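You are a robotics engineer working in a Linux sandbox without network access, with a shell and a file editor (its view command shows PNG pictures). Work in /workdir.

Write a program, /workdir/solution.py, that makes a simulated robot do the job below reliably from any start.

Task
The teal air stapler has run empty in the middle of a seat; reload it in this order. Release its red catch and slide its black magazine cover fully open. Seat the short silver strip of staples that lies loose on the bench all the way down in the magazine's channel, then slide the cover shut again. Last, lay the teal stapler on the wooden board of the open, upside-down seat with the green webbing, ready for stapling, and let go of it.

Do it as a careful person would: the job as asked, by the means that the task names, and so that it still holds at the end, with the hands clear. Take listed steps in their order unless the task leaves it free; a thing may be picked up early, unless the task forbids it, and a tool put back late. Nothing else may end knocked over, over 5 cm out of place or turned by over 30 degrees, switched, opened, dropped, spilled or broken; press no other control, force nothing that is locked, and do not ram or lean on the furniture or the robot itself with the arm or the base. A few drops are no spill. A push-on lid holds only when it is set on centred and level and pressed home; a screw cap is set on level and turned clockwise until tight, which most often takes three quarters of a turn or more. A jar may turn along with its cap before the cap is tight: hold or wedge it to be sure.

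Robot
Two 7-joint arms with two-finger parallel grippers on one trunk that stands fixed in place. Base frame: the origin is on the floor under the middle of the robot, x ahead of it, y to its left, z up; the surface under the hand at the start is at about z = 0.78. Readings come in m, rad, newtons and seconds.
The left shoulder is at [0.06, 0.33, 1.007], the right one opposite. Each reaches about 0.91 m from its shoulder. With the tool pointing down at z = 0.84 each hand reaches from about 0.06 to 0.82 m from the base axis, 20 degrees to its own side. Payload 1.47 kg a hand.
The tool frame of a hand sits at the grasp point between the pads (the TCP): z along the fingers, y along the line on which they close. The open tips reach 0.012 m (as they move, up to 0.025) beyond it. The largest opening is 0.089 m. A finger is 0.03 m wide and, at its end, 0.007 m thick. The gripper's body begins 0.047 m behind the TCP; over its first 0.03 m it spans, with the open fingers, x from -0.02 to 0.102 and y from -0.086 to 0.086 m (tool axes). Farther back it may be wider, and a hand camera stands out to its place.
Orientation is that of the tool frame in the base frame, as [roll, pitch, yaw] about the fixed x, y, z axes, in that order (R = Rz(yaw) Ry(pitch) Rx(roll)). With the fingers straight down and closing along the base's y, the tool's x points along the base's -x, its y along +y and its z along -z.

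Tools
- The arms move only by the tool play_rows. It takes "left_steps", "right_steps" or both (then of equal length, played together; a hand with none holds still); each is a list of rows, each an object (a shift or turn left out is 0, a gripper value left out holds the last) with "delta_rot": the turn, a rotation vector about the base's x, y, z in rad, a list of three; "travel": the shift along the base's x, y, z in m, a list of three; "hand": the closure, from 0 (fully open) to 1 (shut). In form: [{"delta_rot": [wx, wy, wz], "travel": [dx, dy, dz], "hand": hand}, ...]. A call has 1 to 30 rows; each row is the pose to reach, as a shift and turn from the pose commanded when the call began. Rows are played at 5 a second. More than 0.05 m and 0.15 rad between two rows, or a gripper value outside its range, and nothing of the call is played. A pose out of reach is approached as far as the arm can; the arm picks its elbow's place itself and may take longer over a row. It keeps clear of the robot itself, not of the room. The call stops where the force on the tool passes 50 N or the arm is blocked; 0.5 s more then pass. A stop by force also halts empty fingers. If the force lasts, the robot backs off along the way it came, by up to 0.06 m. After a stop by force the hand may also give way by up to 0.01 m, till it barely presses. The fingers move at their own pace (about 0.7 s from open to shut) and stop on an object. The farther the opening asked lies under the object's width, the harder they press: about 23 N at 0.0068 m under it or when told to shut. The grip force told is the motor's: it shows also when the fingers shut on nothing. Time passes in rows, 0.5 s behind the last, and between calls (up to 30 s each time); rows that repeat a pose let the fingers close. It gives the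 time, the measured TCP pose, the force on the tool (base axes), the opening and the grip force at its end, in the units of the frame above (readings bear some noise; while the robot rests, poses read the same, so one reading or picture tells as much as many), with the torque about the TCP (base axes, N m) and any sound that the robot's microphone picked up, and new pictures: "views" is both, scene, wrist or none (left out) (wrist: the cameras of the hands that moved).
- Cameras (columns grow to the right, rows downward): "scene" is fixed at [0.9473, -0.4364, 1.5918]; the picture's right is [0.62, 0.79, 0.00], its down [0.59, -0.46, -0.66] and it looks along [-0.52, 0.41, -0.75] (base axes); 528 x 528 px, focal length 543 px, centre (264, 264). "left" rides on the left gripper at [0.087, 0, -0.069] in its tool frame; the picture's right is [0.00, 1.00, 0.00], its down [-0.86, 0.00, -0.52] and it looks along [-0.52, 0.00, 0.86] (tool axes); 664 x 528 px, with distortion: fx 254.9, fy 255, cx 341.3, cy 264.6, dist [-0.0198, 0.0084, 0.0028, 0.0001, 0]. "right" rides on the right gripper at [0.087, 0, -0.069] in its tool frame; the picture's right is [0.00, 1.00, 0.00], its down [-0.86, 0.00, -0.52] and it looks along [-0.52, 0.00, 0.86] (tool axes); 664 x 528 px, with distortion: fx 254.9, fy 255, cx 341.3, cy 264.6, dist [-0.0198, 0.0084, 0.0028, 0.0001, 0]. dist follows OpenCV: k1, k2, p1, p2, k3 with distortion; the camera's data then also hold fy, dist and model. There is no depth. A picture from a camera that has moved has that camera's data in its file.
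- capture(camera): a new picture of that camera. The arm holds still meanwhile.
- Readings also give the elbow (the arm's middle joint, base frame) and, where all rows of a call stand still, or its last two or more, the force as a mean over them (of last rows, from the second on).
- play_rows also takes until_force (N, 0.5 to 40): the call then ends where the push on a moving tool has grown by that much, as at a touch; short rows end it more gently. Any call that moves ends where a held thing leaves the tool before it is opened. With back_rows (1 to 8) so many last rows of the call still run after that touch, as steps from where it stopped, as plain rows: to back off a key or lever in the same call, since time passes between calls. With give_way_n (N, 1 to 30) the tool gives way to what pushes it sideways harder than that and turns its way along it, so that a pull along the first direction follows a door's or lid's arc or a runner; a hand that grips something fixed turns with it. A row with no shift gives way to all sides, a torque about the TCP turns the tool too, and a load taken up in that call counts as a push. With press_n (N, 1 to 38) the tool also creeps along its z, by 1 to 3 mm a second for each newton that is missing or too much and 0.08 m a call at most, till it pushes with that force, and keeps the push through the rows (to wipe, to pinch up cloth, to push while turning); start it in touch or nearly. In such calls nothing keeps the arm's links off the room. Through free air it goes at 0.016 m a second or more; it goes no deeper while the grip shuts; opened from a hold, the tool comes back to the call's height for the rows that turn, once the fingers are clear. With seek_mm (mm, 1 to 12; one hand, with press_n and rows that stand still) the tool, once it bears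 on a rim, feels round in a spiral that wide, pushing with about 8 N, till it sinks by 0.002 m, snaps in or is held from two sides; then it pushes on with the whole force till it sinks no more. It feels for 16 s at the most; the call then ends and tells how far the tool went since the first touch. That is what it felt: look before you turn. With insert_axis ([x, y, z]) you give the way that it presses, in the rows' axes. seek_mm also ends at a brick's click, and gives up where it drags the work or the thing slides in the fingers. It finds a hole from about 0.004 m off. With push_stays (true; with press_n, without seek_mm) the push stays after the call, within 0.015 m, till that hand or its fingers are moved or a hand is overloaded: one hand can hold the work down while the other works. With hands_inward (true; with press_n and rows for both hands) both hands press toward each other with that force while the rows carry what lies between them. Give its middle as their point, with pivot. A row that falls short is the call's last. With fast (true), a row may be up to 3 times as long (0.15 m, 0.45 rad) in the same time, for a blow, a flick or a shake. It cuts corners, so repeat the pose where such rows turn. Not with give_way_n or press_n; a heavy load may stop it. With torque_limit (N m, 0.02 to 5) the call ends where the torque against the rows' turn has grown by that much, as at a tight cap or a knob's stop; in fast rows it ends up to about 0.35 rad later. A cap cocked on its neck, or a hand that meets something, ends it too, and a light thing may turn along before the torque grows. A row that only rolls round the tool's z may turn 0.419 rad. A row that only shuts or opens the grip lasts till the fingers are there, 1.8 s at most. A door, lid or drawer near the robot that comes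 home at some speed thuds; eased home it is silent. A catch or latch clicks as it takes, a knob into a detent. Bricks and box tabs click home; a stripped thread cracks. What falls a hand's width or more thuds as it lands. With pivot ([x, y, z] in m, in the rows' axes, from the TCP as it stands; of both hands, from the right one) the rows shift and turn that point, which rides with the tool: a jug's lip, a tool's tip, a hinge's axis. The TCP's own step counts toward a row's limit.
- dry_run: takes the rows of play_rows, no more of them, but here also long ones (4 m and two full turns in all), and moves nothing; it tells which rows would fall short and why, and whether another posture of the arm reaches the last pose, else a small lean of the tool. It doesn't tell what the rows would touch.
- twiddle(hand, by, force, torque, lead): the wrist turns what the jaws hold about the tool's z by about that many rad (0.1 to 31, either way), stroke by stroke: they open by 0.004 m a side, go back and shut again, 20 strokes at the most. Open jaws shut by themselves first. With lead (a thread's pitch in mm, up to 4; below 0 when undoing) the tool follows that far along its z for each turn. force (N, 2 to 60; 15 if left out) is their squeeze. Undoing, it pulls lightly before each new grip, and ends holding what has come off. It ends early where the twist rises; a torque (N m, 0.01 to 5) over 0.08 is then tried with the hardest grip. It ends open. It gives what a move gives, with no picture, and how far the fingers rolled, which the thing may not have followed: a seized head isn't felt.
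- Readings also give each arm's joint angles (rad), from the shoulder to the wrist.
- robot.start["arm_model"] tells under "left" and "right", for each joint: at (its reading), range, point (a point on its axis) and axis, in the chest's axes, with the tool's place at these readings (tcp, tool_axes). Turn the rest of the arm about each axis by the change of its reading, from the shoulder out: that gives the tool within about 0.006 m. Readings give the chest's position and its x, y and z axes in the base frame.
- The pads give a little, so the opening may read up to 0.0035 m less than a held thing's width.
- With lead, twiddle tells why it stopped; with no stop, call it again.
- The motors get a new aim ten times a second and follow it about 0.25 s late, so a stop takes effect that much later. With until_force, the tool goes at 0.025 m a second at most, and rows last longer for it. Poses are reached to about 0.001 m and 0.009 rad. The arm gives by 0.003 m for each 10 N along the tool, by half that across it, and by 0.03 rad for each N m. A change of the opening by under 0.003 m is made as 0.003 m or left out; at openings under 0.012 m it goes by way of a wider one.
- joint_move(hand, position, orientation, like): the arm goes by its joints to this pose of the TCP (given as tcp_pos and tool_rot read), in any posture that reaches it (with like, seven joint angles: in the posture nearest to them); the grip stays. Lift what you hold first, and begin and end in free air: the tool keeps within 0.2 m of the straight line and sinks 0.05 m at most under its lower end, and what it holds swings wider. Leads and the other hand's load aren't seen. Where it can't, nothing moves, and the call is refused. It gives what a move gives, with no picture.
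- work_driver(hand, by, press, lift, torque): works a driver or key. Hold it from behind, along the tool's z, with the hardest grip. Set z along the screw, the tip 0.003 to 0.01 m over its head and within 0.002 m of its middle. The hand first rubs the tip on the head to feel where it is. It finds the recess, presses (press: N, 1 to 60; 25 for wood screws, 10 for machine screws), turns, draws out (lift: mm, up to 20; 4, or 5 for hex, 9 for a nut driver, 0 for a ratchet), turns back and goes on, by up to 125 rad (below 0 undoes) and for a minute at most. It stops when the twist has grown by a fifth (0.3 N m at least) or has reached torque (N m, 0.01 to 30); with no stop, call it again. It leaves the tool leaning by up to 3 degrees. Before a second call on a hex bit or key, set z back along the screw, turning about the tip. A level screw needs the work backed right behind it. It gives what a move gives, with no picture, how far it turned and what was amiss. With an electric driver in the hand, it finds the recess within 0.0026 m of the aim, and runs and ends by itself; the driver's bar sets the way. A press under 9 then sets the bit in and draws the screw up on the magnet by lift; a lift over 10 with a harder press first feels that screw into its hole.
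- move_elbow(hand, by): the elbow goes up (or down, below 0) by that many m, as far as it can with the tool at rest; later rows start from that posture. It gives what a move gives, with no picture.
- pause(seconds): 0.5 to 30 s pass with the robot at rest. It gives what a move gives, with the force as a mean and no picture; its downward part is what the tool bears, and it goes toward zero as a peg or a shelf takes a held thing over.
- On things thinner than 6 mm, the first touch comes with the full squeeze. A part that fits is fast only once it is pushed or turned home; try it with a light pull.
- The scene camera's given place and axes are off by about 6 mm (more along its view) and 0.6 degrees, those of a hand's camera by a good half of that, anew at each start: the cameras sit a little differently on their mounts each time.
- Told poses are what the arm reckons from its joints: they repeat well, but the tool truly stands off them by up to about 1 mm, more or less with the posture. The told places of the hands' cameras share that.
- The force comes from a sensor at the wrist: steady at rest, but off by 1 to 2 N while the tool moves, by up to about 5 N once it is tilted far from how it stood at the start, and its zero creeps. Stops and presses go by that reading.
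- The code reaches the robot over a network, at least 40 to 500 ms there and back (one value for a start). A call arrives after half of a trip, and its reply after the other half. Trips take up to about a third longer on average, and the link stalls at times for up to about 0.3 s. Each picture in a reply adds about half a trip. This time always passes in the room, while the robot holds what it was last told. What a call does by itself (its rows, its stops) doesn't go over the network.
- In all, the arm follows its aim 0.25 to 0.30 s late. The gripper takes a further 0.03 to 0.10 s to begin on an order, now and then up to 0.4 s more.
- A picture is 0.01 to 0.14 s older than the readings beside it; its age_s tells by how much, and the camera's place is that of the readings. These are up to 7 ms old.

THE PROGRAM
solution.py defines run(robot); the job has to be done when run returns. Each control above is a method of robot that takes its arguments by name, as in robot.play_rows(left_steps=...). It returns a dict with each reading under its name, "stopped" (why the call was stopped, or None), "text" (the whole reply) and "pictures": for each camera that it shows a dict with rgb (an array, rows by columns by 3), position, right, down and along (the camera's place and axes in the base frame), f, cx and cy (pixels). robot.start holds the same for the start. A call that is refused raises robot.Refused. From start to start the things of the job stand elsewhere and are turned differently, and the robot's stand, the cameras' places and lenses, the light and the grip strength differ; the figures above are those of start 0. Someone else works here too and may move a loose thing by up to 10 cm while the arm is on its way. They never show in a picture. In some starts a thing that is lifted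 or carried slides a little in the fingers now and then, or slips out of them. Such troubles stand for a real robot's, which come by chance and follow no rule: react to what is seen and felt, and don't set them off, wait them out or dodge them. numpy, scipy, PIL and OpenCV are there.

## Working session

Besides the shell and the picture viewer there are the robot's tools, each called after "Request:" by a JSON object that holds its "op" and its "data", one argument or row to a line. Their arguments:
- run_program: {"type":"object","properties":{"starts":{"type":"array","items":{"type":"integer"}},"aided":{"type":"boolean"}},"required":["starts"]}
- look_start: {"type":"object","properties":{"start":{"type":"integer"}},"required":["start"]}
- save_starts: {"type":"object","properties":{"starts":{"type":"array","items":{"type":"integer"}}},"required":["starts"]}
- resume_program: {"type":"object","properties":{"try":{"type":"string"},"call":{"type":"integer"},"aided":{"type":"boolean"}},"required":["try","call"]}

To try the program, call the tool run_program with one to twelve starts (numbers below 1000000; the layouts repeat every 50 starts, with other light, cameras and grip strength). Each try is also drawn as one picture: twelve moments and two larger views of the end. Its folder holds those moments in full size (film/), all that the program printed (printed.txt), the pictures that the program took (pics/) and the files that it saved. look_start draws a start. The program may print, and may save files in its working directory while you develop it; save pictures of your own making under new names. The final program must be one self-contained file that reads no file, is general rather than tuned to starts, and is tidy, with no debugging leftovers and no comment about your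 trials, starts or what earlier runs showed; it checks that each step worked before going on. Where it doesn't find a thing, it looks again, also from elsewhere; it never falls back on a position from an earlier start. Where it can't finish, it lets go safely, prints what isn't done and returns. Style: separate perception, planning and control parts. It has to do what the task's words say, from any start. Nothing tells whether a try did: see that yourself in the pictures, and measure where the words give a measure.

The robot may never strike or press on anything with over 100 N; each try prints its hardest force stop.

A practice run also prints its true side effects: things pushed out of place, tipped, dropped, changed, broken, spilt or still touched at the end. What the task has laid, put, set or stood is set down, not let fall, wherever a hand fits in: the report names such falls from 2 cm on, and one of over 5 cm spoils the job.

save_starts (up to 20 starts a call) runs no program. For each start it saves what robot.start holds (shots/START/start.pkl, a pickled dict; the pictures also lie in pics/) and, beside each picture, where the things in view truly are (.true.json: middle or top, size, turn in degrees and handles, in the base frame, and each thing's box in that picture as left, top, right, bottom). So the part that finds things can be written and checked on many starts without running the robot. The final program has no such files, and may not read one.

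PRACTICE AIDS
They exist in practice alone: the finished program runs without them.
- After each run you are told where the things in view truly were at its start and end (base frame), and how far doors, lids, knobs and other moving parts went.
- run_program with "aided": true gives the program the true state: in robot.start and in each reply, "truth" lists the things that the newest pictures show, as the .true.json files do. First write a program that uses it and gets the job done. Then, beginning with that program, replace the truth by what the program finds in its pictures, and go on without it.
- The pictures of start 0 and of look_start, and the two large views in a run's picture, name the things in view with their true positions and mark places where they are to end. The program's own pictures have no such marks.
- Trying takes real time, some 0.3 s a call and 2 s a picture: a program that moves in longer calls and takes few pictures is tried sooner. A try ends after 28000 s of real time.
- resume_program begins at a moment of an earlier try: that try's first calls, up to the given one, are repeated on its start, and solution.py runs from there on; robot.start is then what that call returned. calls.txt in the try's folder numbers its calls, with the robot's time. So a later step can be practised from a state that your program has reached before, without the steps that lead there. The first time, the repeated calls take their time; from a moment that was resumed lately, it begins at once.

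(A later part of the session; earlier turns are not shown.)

```bash
cd /workdir && cat src/p1.py
```

```text
# ======================================================================================================
# Perception: cameras and outline fitting
# ======================================================================================================

COLOUR_WEIGHTS = {'teal': (-1, 1, 0), 'red': (1, -1, 0), 'dark': (-0.33, -0.33, -0.33), 'light': (1, 0, 0)}
LEAST_EDGE = 9.0    # smallest colour step that counts as an edge
EDGE_NOISE = 1.5    # px; generous, as neighbouring edge points err alike


@dataclass(frozen=True)
class Mount:
    """How a camera sits off its told place: shift and turn in its own axes, and their covariance."""
    offset: np.ndarray
    covariance: np.ndarray

    @staticmethod
    def unknown(shift, turn):
        return Mount(np.zeros(6), np.diag([shift] * 3 + [turn] * 3) ** 2)


@dataclass(frozen=True)
class Solid:
    """A convex, evenly coloured part. Its outline is used where the corners' trust averages above 0."""
    corners: np.ndarray
    colour: str
    trust: np.ndarray = None


class View:
    """A picture with its camera. A hand camera's view also holds the hand's pose and opening."""

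    def __init__(self, picture, mount, tool=None, opening=None):
        self.rgb = np.asarray(picture['rgb'], np.float32)
        self.focal = np.array([picture['f'], picture.get('fy', picture['f'])], float)
        self.centre = np.array([picture['cx'], picture['cy']], float)
        self.distortion = np.array(picture.get('dist', [0] * 5), float)
        self.mount, self.tool, self.opening = mount, tool, opening
        self._told = (np.array(picture['position'], float),
                      np.array([picture['right'], picture['down'], picture['along']], float))
        self._channels = {}
        self._sit(mount.offset)
        self.clear = self._clear_of_gripper()

    def _sit(self, offset):
        origin, axes = self._told
        self.origin = origin + offset[:3] @ axes
        self.axes = Rotation.from_rotvec(offset[3:]).as_matrix().T @ axes

    def with_offset(self, offset):
        view = copy.copy(self)
        view._sit(offset)
        return view

    def project(self, points):
        """Pixels of base points; points that are behind or beside the camera land far outside."""
        local = (np.asarray(points, float) - self.origin) @ self.axes.T
        depth = np.maximum(local[..., 2], 1e-4)
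        x, y = np.clip(local[..., 0] / depth, -4, 4), np.clip(local[..., 1] / depth, -4, 4)
        k1, k2, p1, p2, k3 = self.distortion
        r2 = np.minimum(x * x + y * y, 3.5)
        gain = 1 + r2 * (k1 + r2 * (k2 + r2 * k3))
        bent = np.stack([x * gain + 2 * p1 * x * y + p2 * (r2 + 2 * x * x),
                         y * gain + 2 * p2 * x * y + p1 * (r2 + 2 * y * y)], -1)
        return bent * self.focal + self.centre

    def shows(self, points):
        return bool(sample(self.clear, self.project(points)[None]).all())

    def channel(self, colour):
        """The picture as one number per pixel that is high on things of this colour."""
        if colour not in self._channels:
            self._channels[colour] = cv2.GaussianBlur(self.rgb, (0, 0), 0.7) @ np.float32(COLOUR_WEIGHTS[colour])
        return self._channels[colour]

    def silhouette(self, solids):
        """1 on the pixels that these convex sets of base points cover."""
        mask = np.zeros(self.rgb.shape[:2], np.uint8)
        for corners in solids:
            cv2.fillConvexPoly(mask, cv2.convexHull(np.int32(self.project(corners).round())), 1)
        return mask

    def _clear_of_gripper(self):
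        if self.tool is None:
            return np.ones(self.rgb.shape[:2], np.uint8)
        tip, half = tip_reach(self.opening), self.opening / 2
        solids = [box((-0.02, 0.03), (-0.05, 0.05), (-0.06, -0.046))]
        for side in (-1, 1):
            solids.append(box((-0.017, 0.017), (side * (half - 0.001), side * (half + 0.009)), (-0.03, tip + 0.001)))
            solids.append(box((-0.017, 0.011), (side * half, side * (half + 0.017)), (-0.03, tip - 0.007)))
            solids.append(np.vstack([box((-0.02, 0.018), (side * half, side * (half + 0.019)), (tip - 0.036,)),
                                     box((-0.02, 0.018), (side * half / 2, side * (half / 2 + 0.052)), (-0.052,))]))
        return 1 - self.silhouette([self.tool.to_base(corners) for corners in solids])


def sample(image, pixels):
    """Values of an image at an array of pixels (rows, columns, 2); 0 outside the image."""
    pixels = np.float32(pixels)
    return cv2.remap(image, pixels[..., 0], pixels[..., 1], cv2.INTER_LINEAR, borderMode=cv2.BORDER_CONSTANT)


class TopView:
    """A view redrawn from straight above, true to scale for what lies at one height."""

    def __init__(self, view, height, cell, xs=(0.15, 1.05), ys=(-0.7, 0.7)):
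        self.cell, self.corner = cell, np.array([xs[0], ys[0], height])
        x, y = np.meshgrid(np.arange(*xs, cell), np.arange(*ys, cell))
        self.points = np.stack([x, y, np.full_like(x, height)], -1)
        self.pixels = view.project(self.points)
        self.rgb = sample(view.rgb, self.pixels)
        self.seen = sample(view.clear, self.pixels) > 0

    def share(self, colour):
        """How strongly each cell has this colour, whatever its brightness."""
        return self.seen * (self.rgb @ np.float32(COLOUR_WEIGHTS[colour])) / (self.rgb.sum(-1) + 40)

    def blobs(self, mask, least_area, most_area):
        """The connected patches of a mask, each as its smallest rectangle: (frame, length, width, area)."""
        found = []
        for contour in cv2.findContours(np.uint8(mask), cv2.RETR_EXTERNAL, cv2.CHAIN_APPROX_NONE)[0]:
            area = (cv2.contourArea(contour) + len(contour) / 2) * self.cell ** 2
            if least_area <= area <= most_area:
                centre, (length, width), angle = cv2.minAreaRect(contour)
                if width > length:
                    length, width, angle = width, length, angle + 90
                frame = Frame(self.corner + self.cell * np.r_[centre, 0], np.radians(angle))
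                found.append((frame, (length + 1) * self.cell, (width + 1) * self.cell, area))
        return found

    def at(self, image, points):
        """The values that an image of this top view has at some base points."""
        cells = ((np.asarray(points) - self.corner)[..., 1::-1] / self.cell).round().astype(int)
        cells = cells.clip(0, np.array(image.shape[:2]) - 1)
        return image[cells[..., 0], cells[..., 1]]

    def cloth(self):
        """The cells that show the bench's blue cloth."""
        rgb = cv2.GaussianBlur(self.rgb, (0, 0), 1.0)
        blue = (rgb[..., 2] - rgb[..., 1]) / (rgb[..., 2] + rgb[..., 1] + 20)
        if not self.seen.any():
            return self.seen
        bluish = self.seen & (blue >= np.percentile(blue[self.seen], 90) - 0.055)
        return bluish & (rgb[..., 2] > 0.6 * np.percentile(rgb[..., 2][bluish], 70))


def outline_samples(view, solid, spacing=3.0):
    """Points along the outline of a solid, as weights of its corners, and their outward normals."""
    pixels = view.project(solid.corners)
    hull = cv2.convexHull(np.float32(pixels), returnPoints=False).ravel()
    weights, normals = [], []
    for a, b in zip(hull, np.roll(hull, -1)):
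        side = pixels[b] - pixels[a]
        length = np.linalg.norm(side) + 1e-9
        count = int(np.clip(round(length / spacing), 1, 40))
        along = (np.arange(count) + 0.5) / count
        share = np.zeros((count, len(pixels)))
        share[:, a] += 1 - along
        share[:, b] += along
        weights.append(share)
        normals.append(np.tile([side[1] / length, -side[0] / length], (count, 1)))
    return np.vstack(weights), np.vstack(normals)


def match_outline(view, solid, reach, clear):
    """Looks along the normals of a solid's outline for where its colour ends.

    Gives corner weights, normal and edge pixel of the points with an edge, and the number of points in sight.
    """
    weights, normals = outline_samples(view, solid)
    pixels = view.project(weights @ solid.corners)
    steps = np.arange(-reach - 1.5, reach + 1.6, 0.5)
    lines = pixels[:, None] + steps[:, None] * normals[:, None]
    in_sight = sample(clear, lines).min(axis=1) > 0
    if solid.trust is not None:
        in_sight &= weights @ solid.trust > 0
    profile = sample(view.channel(solid.colour), lines)
    drop, steps = profile[:, :-4] - profile[:, 4:], steps[2:-2]
    best = np.argmax(drop * (1 - 0.3 * (steps / (reach + 1)) ** 2), axis=1).clip(1, len(steps) - 2)
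    before, peak, after = (drop[np.arange(len(drop)), best + k] for k in (-1, 0, 1))
    shift = steps[best] + 0.25 * ((after - before) / np.maximum(2 * peak - before - after, 1e-3)).clip(-2, 2)
    found = in_sight & (peak > LEAST_EDGE) & (peak > 0.97 * np.maximum(before, after))
    return weights[found], normals[found], (pixels + shift[:, None] * normals)[found], int(in_sight.sum())


@dataclass(frozen=True)
class Fit:
    values: np.ndarray      # the model's parameters
    doubts: np.ndarray      # their standard deviations
    mount: Mount
    matched: np.ndarray     # for each solid: outline points that lie on an edge of the picture
    in_sight: np.ndarray    # for each solid: outline points that could be checked


def fit_solids(view, solids_at, guess, spread, reaches, clear=None):
    """Moves a model's parameters, and the camera within its uncertainty, till the outlines lie on edges."""
    clear = view.clear if clear is None else clear
    start = np.r_[view.mount.offset, guess]
    prior = block_diag(np.linalg.inv(view.mount.covariance), np.diag(1 / np.square(spread)))
    state = start.copy()

    def misses(at, matches):
        camera = view.with_offset(at[:6])
        return [((camera.project(weights @ solid.corners) - edges) * normals).sum(axis=1)
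                for solid, (weights, normals, edges, _) in zip(solids_at(at[6:]), matches)]

    for reach in reaches:
        camera = view.with_offset(state[:6])
        matches = [match_outline(camera, solid, reach, clear) for solid in solids_at(state[6:])]
        miss = np.concatenate(misses(state, matches))
        slope = np.array([(np.concatenate(misses(state + nudge, matches)) - miss) / 1e-6
                          for nudge in 1e-6 * np.eye(len(state))]).T
        step = np.zeros(len(state))
        for scale in (1.0, 0.6, 0.4, 0.3, 0.3):
            weight = 1 / (1 + ((miss + slope @ step) / (scale * reach)) ** 2) / EDGE_NOISE ** 2
            information = slope.T @ (slope * weight[:, None]) + prior
            step = np.linalg.solve(information, -slope.T @ (weight * miss) - prior @ (state - start))
        state = state + step
    covariance = np.linalg.inv(information)
    return Fit(state[6:], np.sqrt(np.diag(covariance))[6:], Mount(state[:6], covariance[:6, :6]),
               np.array([(abs(miss) < 1.2).sum() for miss in misses(state, matches)]),
               np.array([match[3] for match in matches]))


def calibrate(view):
    """The mount of a hand camera, from where it sees its own empty fingers; None if they don't stand out."""
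    def fingers(values):
        tip, half = tip_reach(view.opening) + values[1], view.opening / 2 + values[0]
        trust = np.array([0.01, 1, -3, 1, -3, 1, -3, 1])
        return [Solid(view.tool.to_base(box((-0.015, 0.0146), (side * half, side * (half + 0.0075)),
                                            (tip - 0.03, tip))), 'dark', trust) for side in (-1, 1)]

    whole = np.ones_like(view.clear)
    fits = [fit_solids(view, fingers, [0.0003, -0.001], [0.0004, 0.0003], reaches, whole)
            for reaches in ((22, 14, 8, 4, 2, 2), (12, 8, 4, 2, 2))]
    fit = max(fits, key=lambda each: each.matched.sum())
    return fit.mount if (fit.matched > 0.55 * fit.in_sight).all() else None


# ======================================================================================================
# Perception: the things of the job
# ======================================================================================================

# The stapler lies on its side. In its frame x runs from the head to the hose, y from handle to magazine.
HEAD_OUTLINE = MM * np.array([(-123.5, -49.6), (-126.7, 2.1), (-121.6, 31.5), (-100.4, 32.0),
                              (-82.3, 21.9), (-72.2, -0.4), (-66.3, -36.1), (-74.4, -49.7)])
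HEAD = np.vstack([np.c_[HEAD_OUTLINE, np.full(8, z)] for z in (0.004, 0.044)])
LABEL = MM * box((-103.0, -55.6), (41.5, 60.7), (33.1,))
CATCH = MM * np.vstack([box((56.4, 72.9), (15.3, 30.8), (32.7, 43.2)), box((57.7, 71.6), (16.6, 29.5), (44.5,))])
COUPLING = MM * np.array([(x, -22.0 + 10.6 * np.cos(a), 22.6 + 10.6 * np.sin(a))
                          for x in (86.3, 114.4) for a in np.arange(12) * np.pi / 6])
STAPLER_OUTLINE = MM * box(np.linspace(-134, 125, 8), (-74, 0, 72), (0,))
HANDLE_GRIP = MM * np.array([-40.0, -22.0, 23.0])    # on the handle's axis, beside the centre of mass
COVER_TRAVEL, CATCH_TRAVEL = 0.095, 0.010
CHANNEL_Y, CHANNEL_RIM, CHANNEL_XS = 0.0511, 0.029, (-0.108, -0.016)
STRIP_SIZE = MM * np.array([40.0, 12.0, 6.0])
BOARD_Z = BENCH_Z + 0.07


@dataclass(frozen=True)
class Stapler(Frame):
    """cover and catch tell how far these are slid open; each is None where it wasn't seen."""
    cover: float = None
    catch: float = None
    fit: Fit = None


def stapler_solids(frame, cover, catch):
    return [Solid(frame.to_base(HEAD), 'teal', np.repeat([-4.0, 1.0], 8)),
            Solid(frame.to_base(LABEL + [cover, 0, 0]), 'teal'),
            Solid(frame.to_base(CATCH - [0, catch, 0]), 'red'),
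            Solid(frame.to_base(COUPLING), 'red')]


def label_shift(view, frame):
    """How far along the magazine the cover's teal label shows best."""
    shifts = np.arange(0, COVER_TRAVEL + 0.001, 0.0025)
    patch = box(np.linspace(-0.102, -0.057, 12), np.linspace(0.043, 0.059, 7), (0.033,))
    pixels = view.project(frame.to_base(patch + np.multiply.outer(shifts, [1, 0, 0])[:, None]))
    return shifts[np.argmax(sample(view.channel('teal'), pixels).mean(axis=1))]


def fit_stapler(view, guess, flat=True):
    """The stapler's exact place and state from a guess of its place; None if the picture doesn't bear it out.

    Unless it is known to lie flat at the guess's height, its height and tilt are fitted too.
    """
    def solids_at(values):
        return stapler_solids(Frame(values[:3], *values[3:6]), *values[6:])

    freedom = 1e-4 if flat else 1.0
    spread = [0.02, 0.02, 0.02 * freedom, 0.2, 0.3 * freedom, 0.3 * freedom, 0.01, 0.01]
    values = np.r_[guess.origin, guess.yaw, guess.pitch, guess.roll, 0.0, CATCH_TRAVEL / 2]
    for reaches in [(10, 6), (6, 3, 2)] if flat else [(18, 14, 10), (10, 6, 4), (4, 2, 2)]:
        values[6] = label_shift(view, Frame(values[:3], *values[3:6]))
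        fit = fit_solids(view, solids_at, values, spread, reaches)
        values = fit.values.copy()
    matched = (fit.in_sight >= 8) & (fit.matched > 0.45 * fit.in_sight)
    if (not matched[0] or matched.sum() < (2 if flat else 3) or fit.matched.sum() < 0.62 * fit.in_sight.sum()
            or fit.doubts[3] > 0.015):
        return None
    shown = matched & [view.shows(solid.corners) for solid in solids_at(values)]
    return Stapler(values[:3], wrap(values[3]), *values[4:6],
                   values[6] if shown[1] else None, values[7] if shown[2] else None, fit)


def guess_stapler(view, level):
    """Places where the stapler may lie at this height: pairs of teal and red patches that are as far apart as its parts."""
    top = TopView(view, level + 0.035, 0.003)
    green = top.rgb[..., 1] * (top.share('teal') > 0.055)
    teal = ndimage.binary_opening((green > 70) & (green > 0.6 * ndimage.maximum_filter(green, 25)), iterations=2)
    heads, reds = top.blobs(teal, 0.0012, 0.013), top.blobs(top.share('red') > 0.15, 0.00008, 0.0022)
    for firsts, first_part, second_part, slack in ((heads, HEAD, COUPLING, 0.025), (heads, HEAD, CATCH, 0.025),
                                                   (reds, CATCH, COUPLING, 0.012)):
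        model = (second_part.mean(axis=0) - first_part.mean(axis=0))[:2]
        for (first, *_), (second, *_) in product(firsts, reds):
            link = second.origin - first.origin
            if abs(np.linalg.norm(link) - np.linalg.norm(model)) < slack:
                yaw = np.arctan2(link[1], link[0]) - np.arctan2(model[1], model[0])
                yield Frame(Frame(second.origin, yaw).to_base(-second_part.mean(axis=0)), yaw).level_at(level)


def best_of(staplers):
    return max(filter(None, staplers), key=lambda stapler: stapler.fit.matched.sum(), default=None)


def follow_stapler(view, guess, seat):
    """The stapler near a guess. Clear of the seat it lies flat on the bench; on or against the seat it may not."""
    if seat.gap_to(guess.to_base(STAPLER_OUTLINE)) > 0:
        return fit_stapler(view, guess.level_at(BENCH_Z))
    return fit_stapler(view, guess, flat=False)


def find_stapler(view, seat):
    """The stapler anywhere in the picture, or None."""
    guesses = [guess for level in (BENCH_Z, BENCH_Z + 0.04, BOARD_Z + 0.005) for guess in guess_stapler(view, level)
               if level == BENCH_Z or seat.gap_to(guess.to_base(STAPLER_OUTLINE)) == 0]
    return best_of(follow_stapler(view, guess, seat) for guess in guesses)


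def find_strips(view, level=BENCH_Z, xs=(0.25, 0.95), ys=(-0.65, 0.15)):
    """Light bars of the strip's size that lie free on the cloth or on a higher level, the likeliest first."""
    top = TopView(view, level + 0.005, 0.001, xs, ys)
    red = top.rgb[..., 0]
    ground = cv2.medianBlur(np.uint8(red), 61).astype(np.float32)
    lift = np.where(top.seen, red / (ground + 5) - 1, 0)
    light = (lift > 0.13) & (lift > 0.45 * ndimage.maximum_filter(lift, 9))
    light = cv2.morphologyEx(np.uint8(light), cv2.MORPH_OPEN, cv2.getStructuringElement(cv2.MORPH_ELLIPSE, (5, 5)))
    cloth = top.cloth() if level == BENCH_Z else top.seen
    spine = box(np.linspace(-0.012, 0.012, 7), (0,), (0,))
    borders = [box(np.linspace(-0.018, 0.018, 9), (side * 0.018,), (0,)) for side in (-1, 1)]
    borders += [box((side * 0.029, side * 0.032), (-0.001, 0, 0.001), (0,)) for side in (-1, 1)]
    found = []
    for frame, length, width, area in top.blobs(light, 0.00018, 0.0011):
        colour = top.at(top.rgb, frame.to_base(spine)).mean(axis=0)
        around = sorted(np.median(top.at(red, frame.to_base(border))) for border in borders)
        on_cloth = top.at(cloth, frame.to_base(np.vstack(borders))).mean()
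        if (0.034 < length < 0.052 and width < 0.024 and area > 0.68 * length * width and on_cloth > 0.5
                and colour[0] < 1.12 * colour[2] and colour[0] > 1.15 * around[2]):
            oddness = (abs(length - 0.041) / 0.005 + abs(width - 0.014) / 0.005 + 4 * (1 - on_cloth)
                       + 3 * (around[3] > (colour[0] + around[1]) / 2))
            found.append((oddness, frame.level_at(level)))
    return [frame for oddness, frame in sorted(found, key=lambda each: each[0]) if oddness < 5]


def fit_strip(view, guess):
    """The exact place of the strip. Its sides mirror light or dark, so their lit depth is left free."""
    length, width, height = STRIP_SIZE

    def strip(values):
        corners = box((-length / 2, length / 2), (-width / 2, width / 2), (height - values[3], height))
        return [Solid(Frame(np.r_[values[:2], guess.origin[2]], values[2]).to_base(corners), 'light')]

    fit = fit_solids(view, strip, [*guess.origin[:2], guess.yaw, height / 2], [0.01, 0.01, 0.2, 0.002], (6, 4, 2, 2))
    if fit.matched[0] < max(12, 0.5 * fit.in_sight[0]):
        return None
    return Frame(np.r_[fit.values[:2], guess.origin[2]], fit.values[2])


def strip_in_channel(view, stapler):
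    """Where along the open magazine (stapler x) the strip shows; None if the channel is empty."""
    xs = np.arange(*CHANNEL_XS, 0.001)

    def light(ys):
        points = box(xs, CHANNEL_Y + ys, (CHANNEL_RIM,)).reshape(len(xs), len(ys), 3)
        return sample(view.channel('light'), view.project(stapler.to_base(points)))

    walls = np.median(light(np.array([-0.009, 0.009])))
    runs, count = ndimage.label(light(np.linspace(-0.003, 0.003, 7)).max(axis=1) > 1.5 * walls + 12)
    for run in range(1, count + 1):
        if 0.03 < np.ptp(xs[runs == run]) < 0.06:
            return xs[runs == run].mean()
    return None


def droop_in_hand(view, level):
    """How far the held stapler's tail has swung down about the jaws' line; level is where it would be without."""
    pivot, axis = level.to_base(HANDLE_GRIP), view.tool.axes[:, 1]
    axis = axis * np.sign(axis @ direction(level.yaw + np.pi / 2))
    catch = level.to_base(MM * box((59, 65, 71), (17, 23, 29), (44,))) - pivot
    droops = np.radians(np.arange(-16, 70, 1))
    pixels = view.project([Rotation.from_rotvec(axis * droop).apply(catch) + pivot for droop in droops])
    red = (sample(view.channel('red'), pixels) > 60).mean(axis=1)
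    return droops[red > 0.8 * red.max()].mean() if red.max() > 0.3 else droops[0]


@dataclass(frozen=True)
class Seat(Frame):
    """The open seat, at the middle of the webbed hole in its board; hole holds the hole's half sides."""
    hole: np.ndarray = None
    padded: tuple = ()    # the quarter turns of the frame whose +y side has wadding on the wood

    def turned(self, quarters):
        hole = self.hole[::-1] if quarters % 2 else self.hole
        return Seat(self.origin, wrap(self.yaw + quarters * np.pi / 2), hole=hole)

    def gap_to(self, points):
        """How far the nearest of some points is from the seat's outside, seen from above."""
        beyond = abs(self.to_local(points))[:, :2] - (self.hole + 0.12)
        return np.linalg.norm(np.maximum(beyond, 0), axis=1).min()


def find_seat(view):
    """The green webbing in its frame of light wood; None if it isn't in the picture."""
    top = TopView(view, BOARD_Z, 0.004)
    green = ndimage.binary_closing(top.share('teal') > 0.05, iterations=3)
    warmth = top.rgb[..., 0] - top.rgb[..., 2]
    for patch, length, width, _ in sorted(top.blobs(green, 0.02, 0.09), key=lambda blob: -blob[3]):
        def hole(values):
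            corners = box((-values[3], values[3]), (-values[4], values[4]), (0,))
            return [Solid(Frame(np.r_[values[:2], BOARD_Z], values[2]).to_base(corners), 'dark')]

        fit = fit_solids(view, hole, [*patch.origin[:2], patch.yaw, length / 2, width / 2],
                         [0.03, 0.03, 0.2, 0.02, 0.02], (22, 14, 8, 4, 2))
        seat = Seat(np.r_[fit.values[:2], BOARD_Z], fit.values[2], hole=fit.values[3:])
        sides = [seat.turned(quarters) for quarters in range(4)]
        planks = [side.to_base(box(np.linspace(-0.1, 0.1, 15), side.hole[1] + np.linspace(0.05, 0.08, 4), (0,)))
                  for side in sides]
        colours = {quarters: np.median(top.at(warmth, plank)[top.at(top.seen, plank)])
                   for quarters, plank in enumerate(planks) if top.at(top.seen, plank).sum() > 15}
        wood = max(colours.values(), default=0)
        if wood > 15 and fit.matched[0] > max(60, 0.6 * fit.in_sight[0]):
            return replace(seat, padded=tuple(quarters for quarters in colours if colours[quarters] < 0.3 * wood))
    return None


class BenchMap:
    """Where the bench is, what lies on it apart from the stapler, and to which side the stapler's hose bends."""

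    def __init__(self, views, stapler):
        tops = [TopView(view, BENCH_Z, 0.004, (0.15, 0.95), (-0.6, 0.2)) for view in views]
        cloth = np.any([top.cloth() for top in tops], axis=0)
        patches, _ = ndimage.label(ndimage.binary_opening(ndimage.binary_closing(cloth, iterations=2), iterations=4))
        largest = patches == 1 + np.argmax(np.bincount(patches.ravel(), minlength=2)[1:])
        surface = np.zeros(cloth.shape, np.uint8)
        if largest.any():
            cv2.fillConvexPoly(surface, cv2.convexHull(np.int32(np.argwhere(largest)[:, ::-1])), 1)
        self.grid, self.surface, self.cloth = tops[0], surface > 0, cloth

        local = stapler.to_local(self.grid.points)
        under = (abs(local[..., 0] + 0.005) < 0.135) & (abs(local[..., 1]) < 0.08)
        covered = ndimage.binary_erosion(self.surface, iterations=3) & ~cloth & np.any([t.seen for t in tops], axis=0)
        things, _ = ndimage.label(covered, np.ones((3, 3)))
        attached = covered & np.isin(things, things[under])
        self.clutter = covered & ~attached
        hose = attached & ~under & (local[..., 0] > 0.1) & (np.linalg.norm(local[..., :2], axis=-1) < 0.25)
        self.hose_side = np.sign(np.sum(local[hose][:, 1] - HANDLE_GRIP[1]))

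    def off_bench(self, points):
        return 1 - self.grid.at(self.surface, points).mean()

    def covered(self, points):
        return 1 - self.grid.at(self.cloth, points).mean()

    def cluttered(self, points):
        return self.grid.at(self.clutter, points).mean()
```

```bash
cd /workdir && cat src/p2.py
```

```text
# ======================================================================================================
# Planning
# ======================================================================================================

SHOULDERS = {'left': np.array([0.06, 0.33, 1.007]), 'right': np.array([0.06, -0.33, 1.007])}
EASY_STRETCH = 0.68     # from shoulder to wrist
WRIST_RANGE = 2.9       # of the last joint, either way
WORK_YAW = -np.pi / 2   # head to the left hand, hose and catch to the right hand
SEAT_RIM_Z = BENCH_Z + 0.11
HANDLE_ROLL = np.radians(30)
HANDLE_WIDTH = 0.036
KNOB_TOP = 0.044        # of catch and cover
STRIP_BITE = 0.006      # how far the left hand's fingers lap over the strip's faces

ROLLED_HAND_OUTLINE = box((-0.11, -0.04, 0.03), (-0.13,), (0,))


def stretch(side, pose):
    return np.linalg.norm(pose.backed(0.25).position - SHOULDERS[side])


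def twist(side, pose):
    """The heading against the arm's bearing, which is about what the last joint has to take up."""
    x, y, _ = pose.backed(0.2).position - SHOULDERS[side]
    return wrap(pose.heading - np.arctan2(y, x))


def most_twist(side, poses):
    return abs(np.unwrap([twist(side, pose) for pose in poses])).max()


def tips_at(frame, x, y, height, opening, turn=0.0):
    """The upright pose whose finger tips are at a point of a frame, with the camera towards its x, plus turn."""
    return Pose(frame.to_base([x, y, height + tip_reach(opening)]), frame.yaw + turn)


def overlook(stapler, heading, along=0.0):
    """An upright pose from which the hand's camera sees the whole stapler, or its part around x = along."""
    return Pose(stapler.to_base([along, 0.01, 0.18]) - 0.015 * direction(heading), heading)


@dataclass(frozen=True)
class HandleGrip:
    """A way to take the stapler by its handle; turn is 0 with the camera over the tail, pi over the head.

    At the centre of mass the trigger stands beside the handle, and only a rolled hand keeps clear of it.
    An upright hand has to grip farther back, which will do to pull the stapler along the bench.
    """
    turn: float
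    rolled: bool = True

    @property
    def opening(self):
        return 0.047 if self.rolled else 0.055

    def pose(self, frame):
        if not self.rolled:
            return Pose(np.array([-0.012, HANDLE_GRIP[1], 0.030]), self.turn).within(frame)
        return Pose(HANDLE_GRIP, self.turn, roll=HANDLE_ROLL * np.cos(self.turn)).backed(0.0155).within(frame)

    def overlook(self, frame):
        pose = self.pose(frame).backed(0.13)
        return pose.shifted(0.025 * direction(frame.yaw) - 0.01 * direction(pose.heading))

    def frame(self, pose):
        """Where the stapler is while a hand at this pose holds it level."""
        turned = Frame(np.zeros(3), pose.heading - self.turn)
        return Frame(pose.position - self.pose(turned).position, turned.yaw)


def plan_work_place(bench, seat, strip):
    """A free place on the bench where both hands can work on the stapler."""
    footing = box(np.linspace(-0.13, 0.11, 7), np.linspace(-0.07, 0.065, 8), (0,))
    room = box(np.arange(-0.14, 0.18, 0.006), np.arange(-0.075, 0.085, 0.006), (0,))

    def cost(place):
        to_strip = np.linalg.norm(place.to_base(room)[:, :2] - strip.origin[:2], axis=1).min() if strip else 1.0
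        return (np.linalg.norm(place.origin[:2] - (0.45, -0.18))
                + 2.0 * bench.off_bench(place.to_base(footing)) + 1.0 * bench.cluttered(place.to_base(room))
                + 5.0 * max(0, 0.05 - seat.gap_to(place.to_base(STAPLER_OUTLINE)))
                + 4.0 * max(0, 0.07 - to_strip)
                + 5.0 * max(0, stretch('left', channel_pose(place, CHANNEL_RIM)) - EASY_STRETCH))

    places = box(np.arange(0.36, 0.62, 0.01), np.arange(-0.36, -0.05, 0.01), (BENCH_Z,))
    return min((Frame(origin, WORK_YAW) for origin in places), key=cost)


def turn_to_work(stapler, hose_side):
    """The turn that brings the stapler to the work yaw without winding the hose round it."""
    yaw = wrap(stapler.yaw)
    by_the_left = yaw > np.radians(70) or (yaw > np.radians(-20) and hose_side > 0)
    return WORK_YAW - yaw + (2 * np.pi if by_the_left else 0)


def frames_between(start, goal, turn):
    count = int(np.ceil(max(abs(turn) / 0.5, np.linalg.norm(goal - start.origin) / 0.08, 1)))
    return [Frame(start.origin + (goal - start.origin) * k / count, start.yaw + turn * k / count)
            for k in range(1, count + 1)]


def plan_shifts(stapler, place, turn, seat):
    """Ways to bring the stapler to the work place, or nearer to it, best first: (grip, frames on the way)."""
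    away = (place.origin - seat.origin) * (1, 1, 0)
    away /= np.linalg.norm(away)
    outline = np.vstack([STAPLER_OUTLINE, ROLLED_HAND_OUTLINE])
    ways = []

    def add(route, rolled):
        grips = [HandleGrip(turn, rolled) for turn in (0.0, np.pi)]
        twists = {grip: most_twist('right', [grip.pose(frame) for frame in [stapler] + route]) for grip in grips}
        ways.extend((grip, route) for grip in sorted(grips, key=twists.get) if twists[grip] < WRIST_RANGE)

    if seat.gap_to(stapler.to_base(ROLLED_HAND_OUTLINE)) > 0.02:
        least_gap = min(0.02, seat.gap_to(stapler.to_base(STAPLER_OUTLINE)) - 0.005)
        for part in (turn, turn / 2):
            routes = [frames_between(stapler, place.origin, part)]
            for retreat in (0.0, 0.05, 0.1):
                there = frames_between(stapler, place.origin + retreat * away, 0)
                turned = frames_between(there[-1], there[-1].origin, part)
                routes.append(there + turned + frames_between(turned[-1], place.origin, 0))
            clear = [route for route in routes
                     if min(seat.gap_to(frame.to_base(outline)) for frame in route) > least_gap]
            if clear:
                add(clear[0], rolled=True)
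    pull = frames_between(stapler, place.origin + 0.05 * away, 0)
    if np.linalg.norm(pull[-1].origin - stapler.origin) > 0.02:
        add(pull, rolled=False)
    return ways


def plan_catch_push(now, wanted):
    """Where the shut finger tips (stapler x, y) touch the catch from the magazine's side, before and after."""
    return [np.array([0.068, 0.038 - catch]) for catch in (now, wanted)]


def plan_cover_push(now, wanted):
    """Where the shut finger tips (stapler x, y) touch the cover's knob from behind, before and after."""
    behind = -0.023 if wanted > COVER_TRAVEL / 2 else 0.023
    return [np.array([0.0404 + cover + behind, CHANNEL_Y]) for cover in (now, wanted)]


def strip_pose(strip, height, opening):
    """The right hand's upright pose with a finger before each end of the strip."""
    heading = wrap(2 * (strip.yaw + np.pi / 2 + 0.7)) / 2 - 0.7
    return Pose(strip.origin + UP * (height + tip_reach(opening)), heading)


def plan_strip_drag(strip, bench):
    """A short shift of the strip to where the fingers have room at both its ends."""
    ends = strip.to_base(box(np.outer((-1, 1), np.arange(0.024, 0.042, 0.004)).ravel(), np.linspace(-0.02, 0.02, 9), (0,)))
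    body = strip.to_base(box(np.linspace(-0.02, 0.02, 9), (-0.006, 0.0, 0.006), (0,)))
    shifts = [length * direction(angle) for length in (0.02, 0.035) for angle in np.arange(12) * np.pi / 6]
    return min(shifts, key=lambda shift: bench.covered(ends + shift) + 0.3 * bench.covered(body + shift))


def hand_over_poses(point, depth):
    """The giving and the taking pose for a strip at point, whose middle is depth beyond the right hand's TCP."""
    giver = Pose(point, -np.pi / 2, pitch=np.pi / 4).backed(depth)
    taker = Pose(point, 0.0, roll=-np.pi / 4).backed(tip_reach(STRIP_SIZE[2]) + STRIP_SIZE[1] / 2 - STRIP_BITE)
    return giver, taker


def plan_hand_over(stapler, seat, bench):
    """A point low over free bench, beyond the magazine, where the strip changes hands."""
    under = box(np.arange(-0.04, 0.041, 0.005), np.arange(-0.04, 0.041, 0.005), (0,))
    left_hand = box((-0.05, 0.03, 0.11), (0.0, 0.07, 0.14), (0,))

    def cost(point):
        return (np.linalg.norm(point - stapler.to_base([-0.06, CHANNEL_Y, 0.05]))
                + 0.5 * bench.cluttered(point + under)
                + 8.0 * max(0, 0.025 - seat.gap_to(point + left_hand))
                + 5.0 * max(0, stretch('left', hand_over_poses(point, 0.02)[1]) - EASY_STRETCH))

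    return min(stapler.to_base(box(np.arange(-0.1, 0.15, 0.01), np.arange(0.14, 0.2, 0.01), (0.05,))), key=cost)


def channel_pose(stapler, height, sideways=0.0, along=-0.058):
    """The left hand's pose with its finger tips at this height over the channel."""
    return tips_at(stapler, along, CHANNEL_Y + sideways, height, STRIP_SIZE[2])


def plan_rest_on_board(seat):
    """Where the stapler is to lie: along a bare side of the board, head on the corner, nose to the cover's edge."""
    sides = [seat.turned(quarters) for quarters in range(4) if quarters not in seat.padded]
    side = min(sides, key=lambda each: abs(wrap(each.yaw - WORK_YAW)))
    return Frame(side.to_base([-0.045, side.hole[1] + 0.021, 0]), side.yaw)
```

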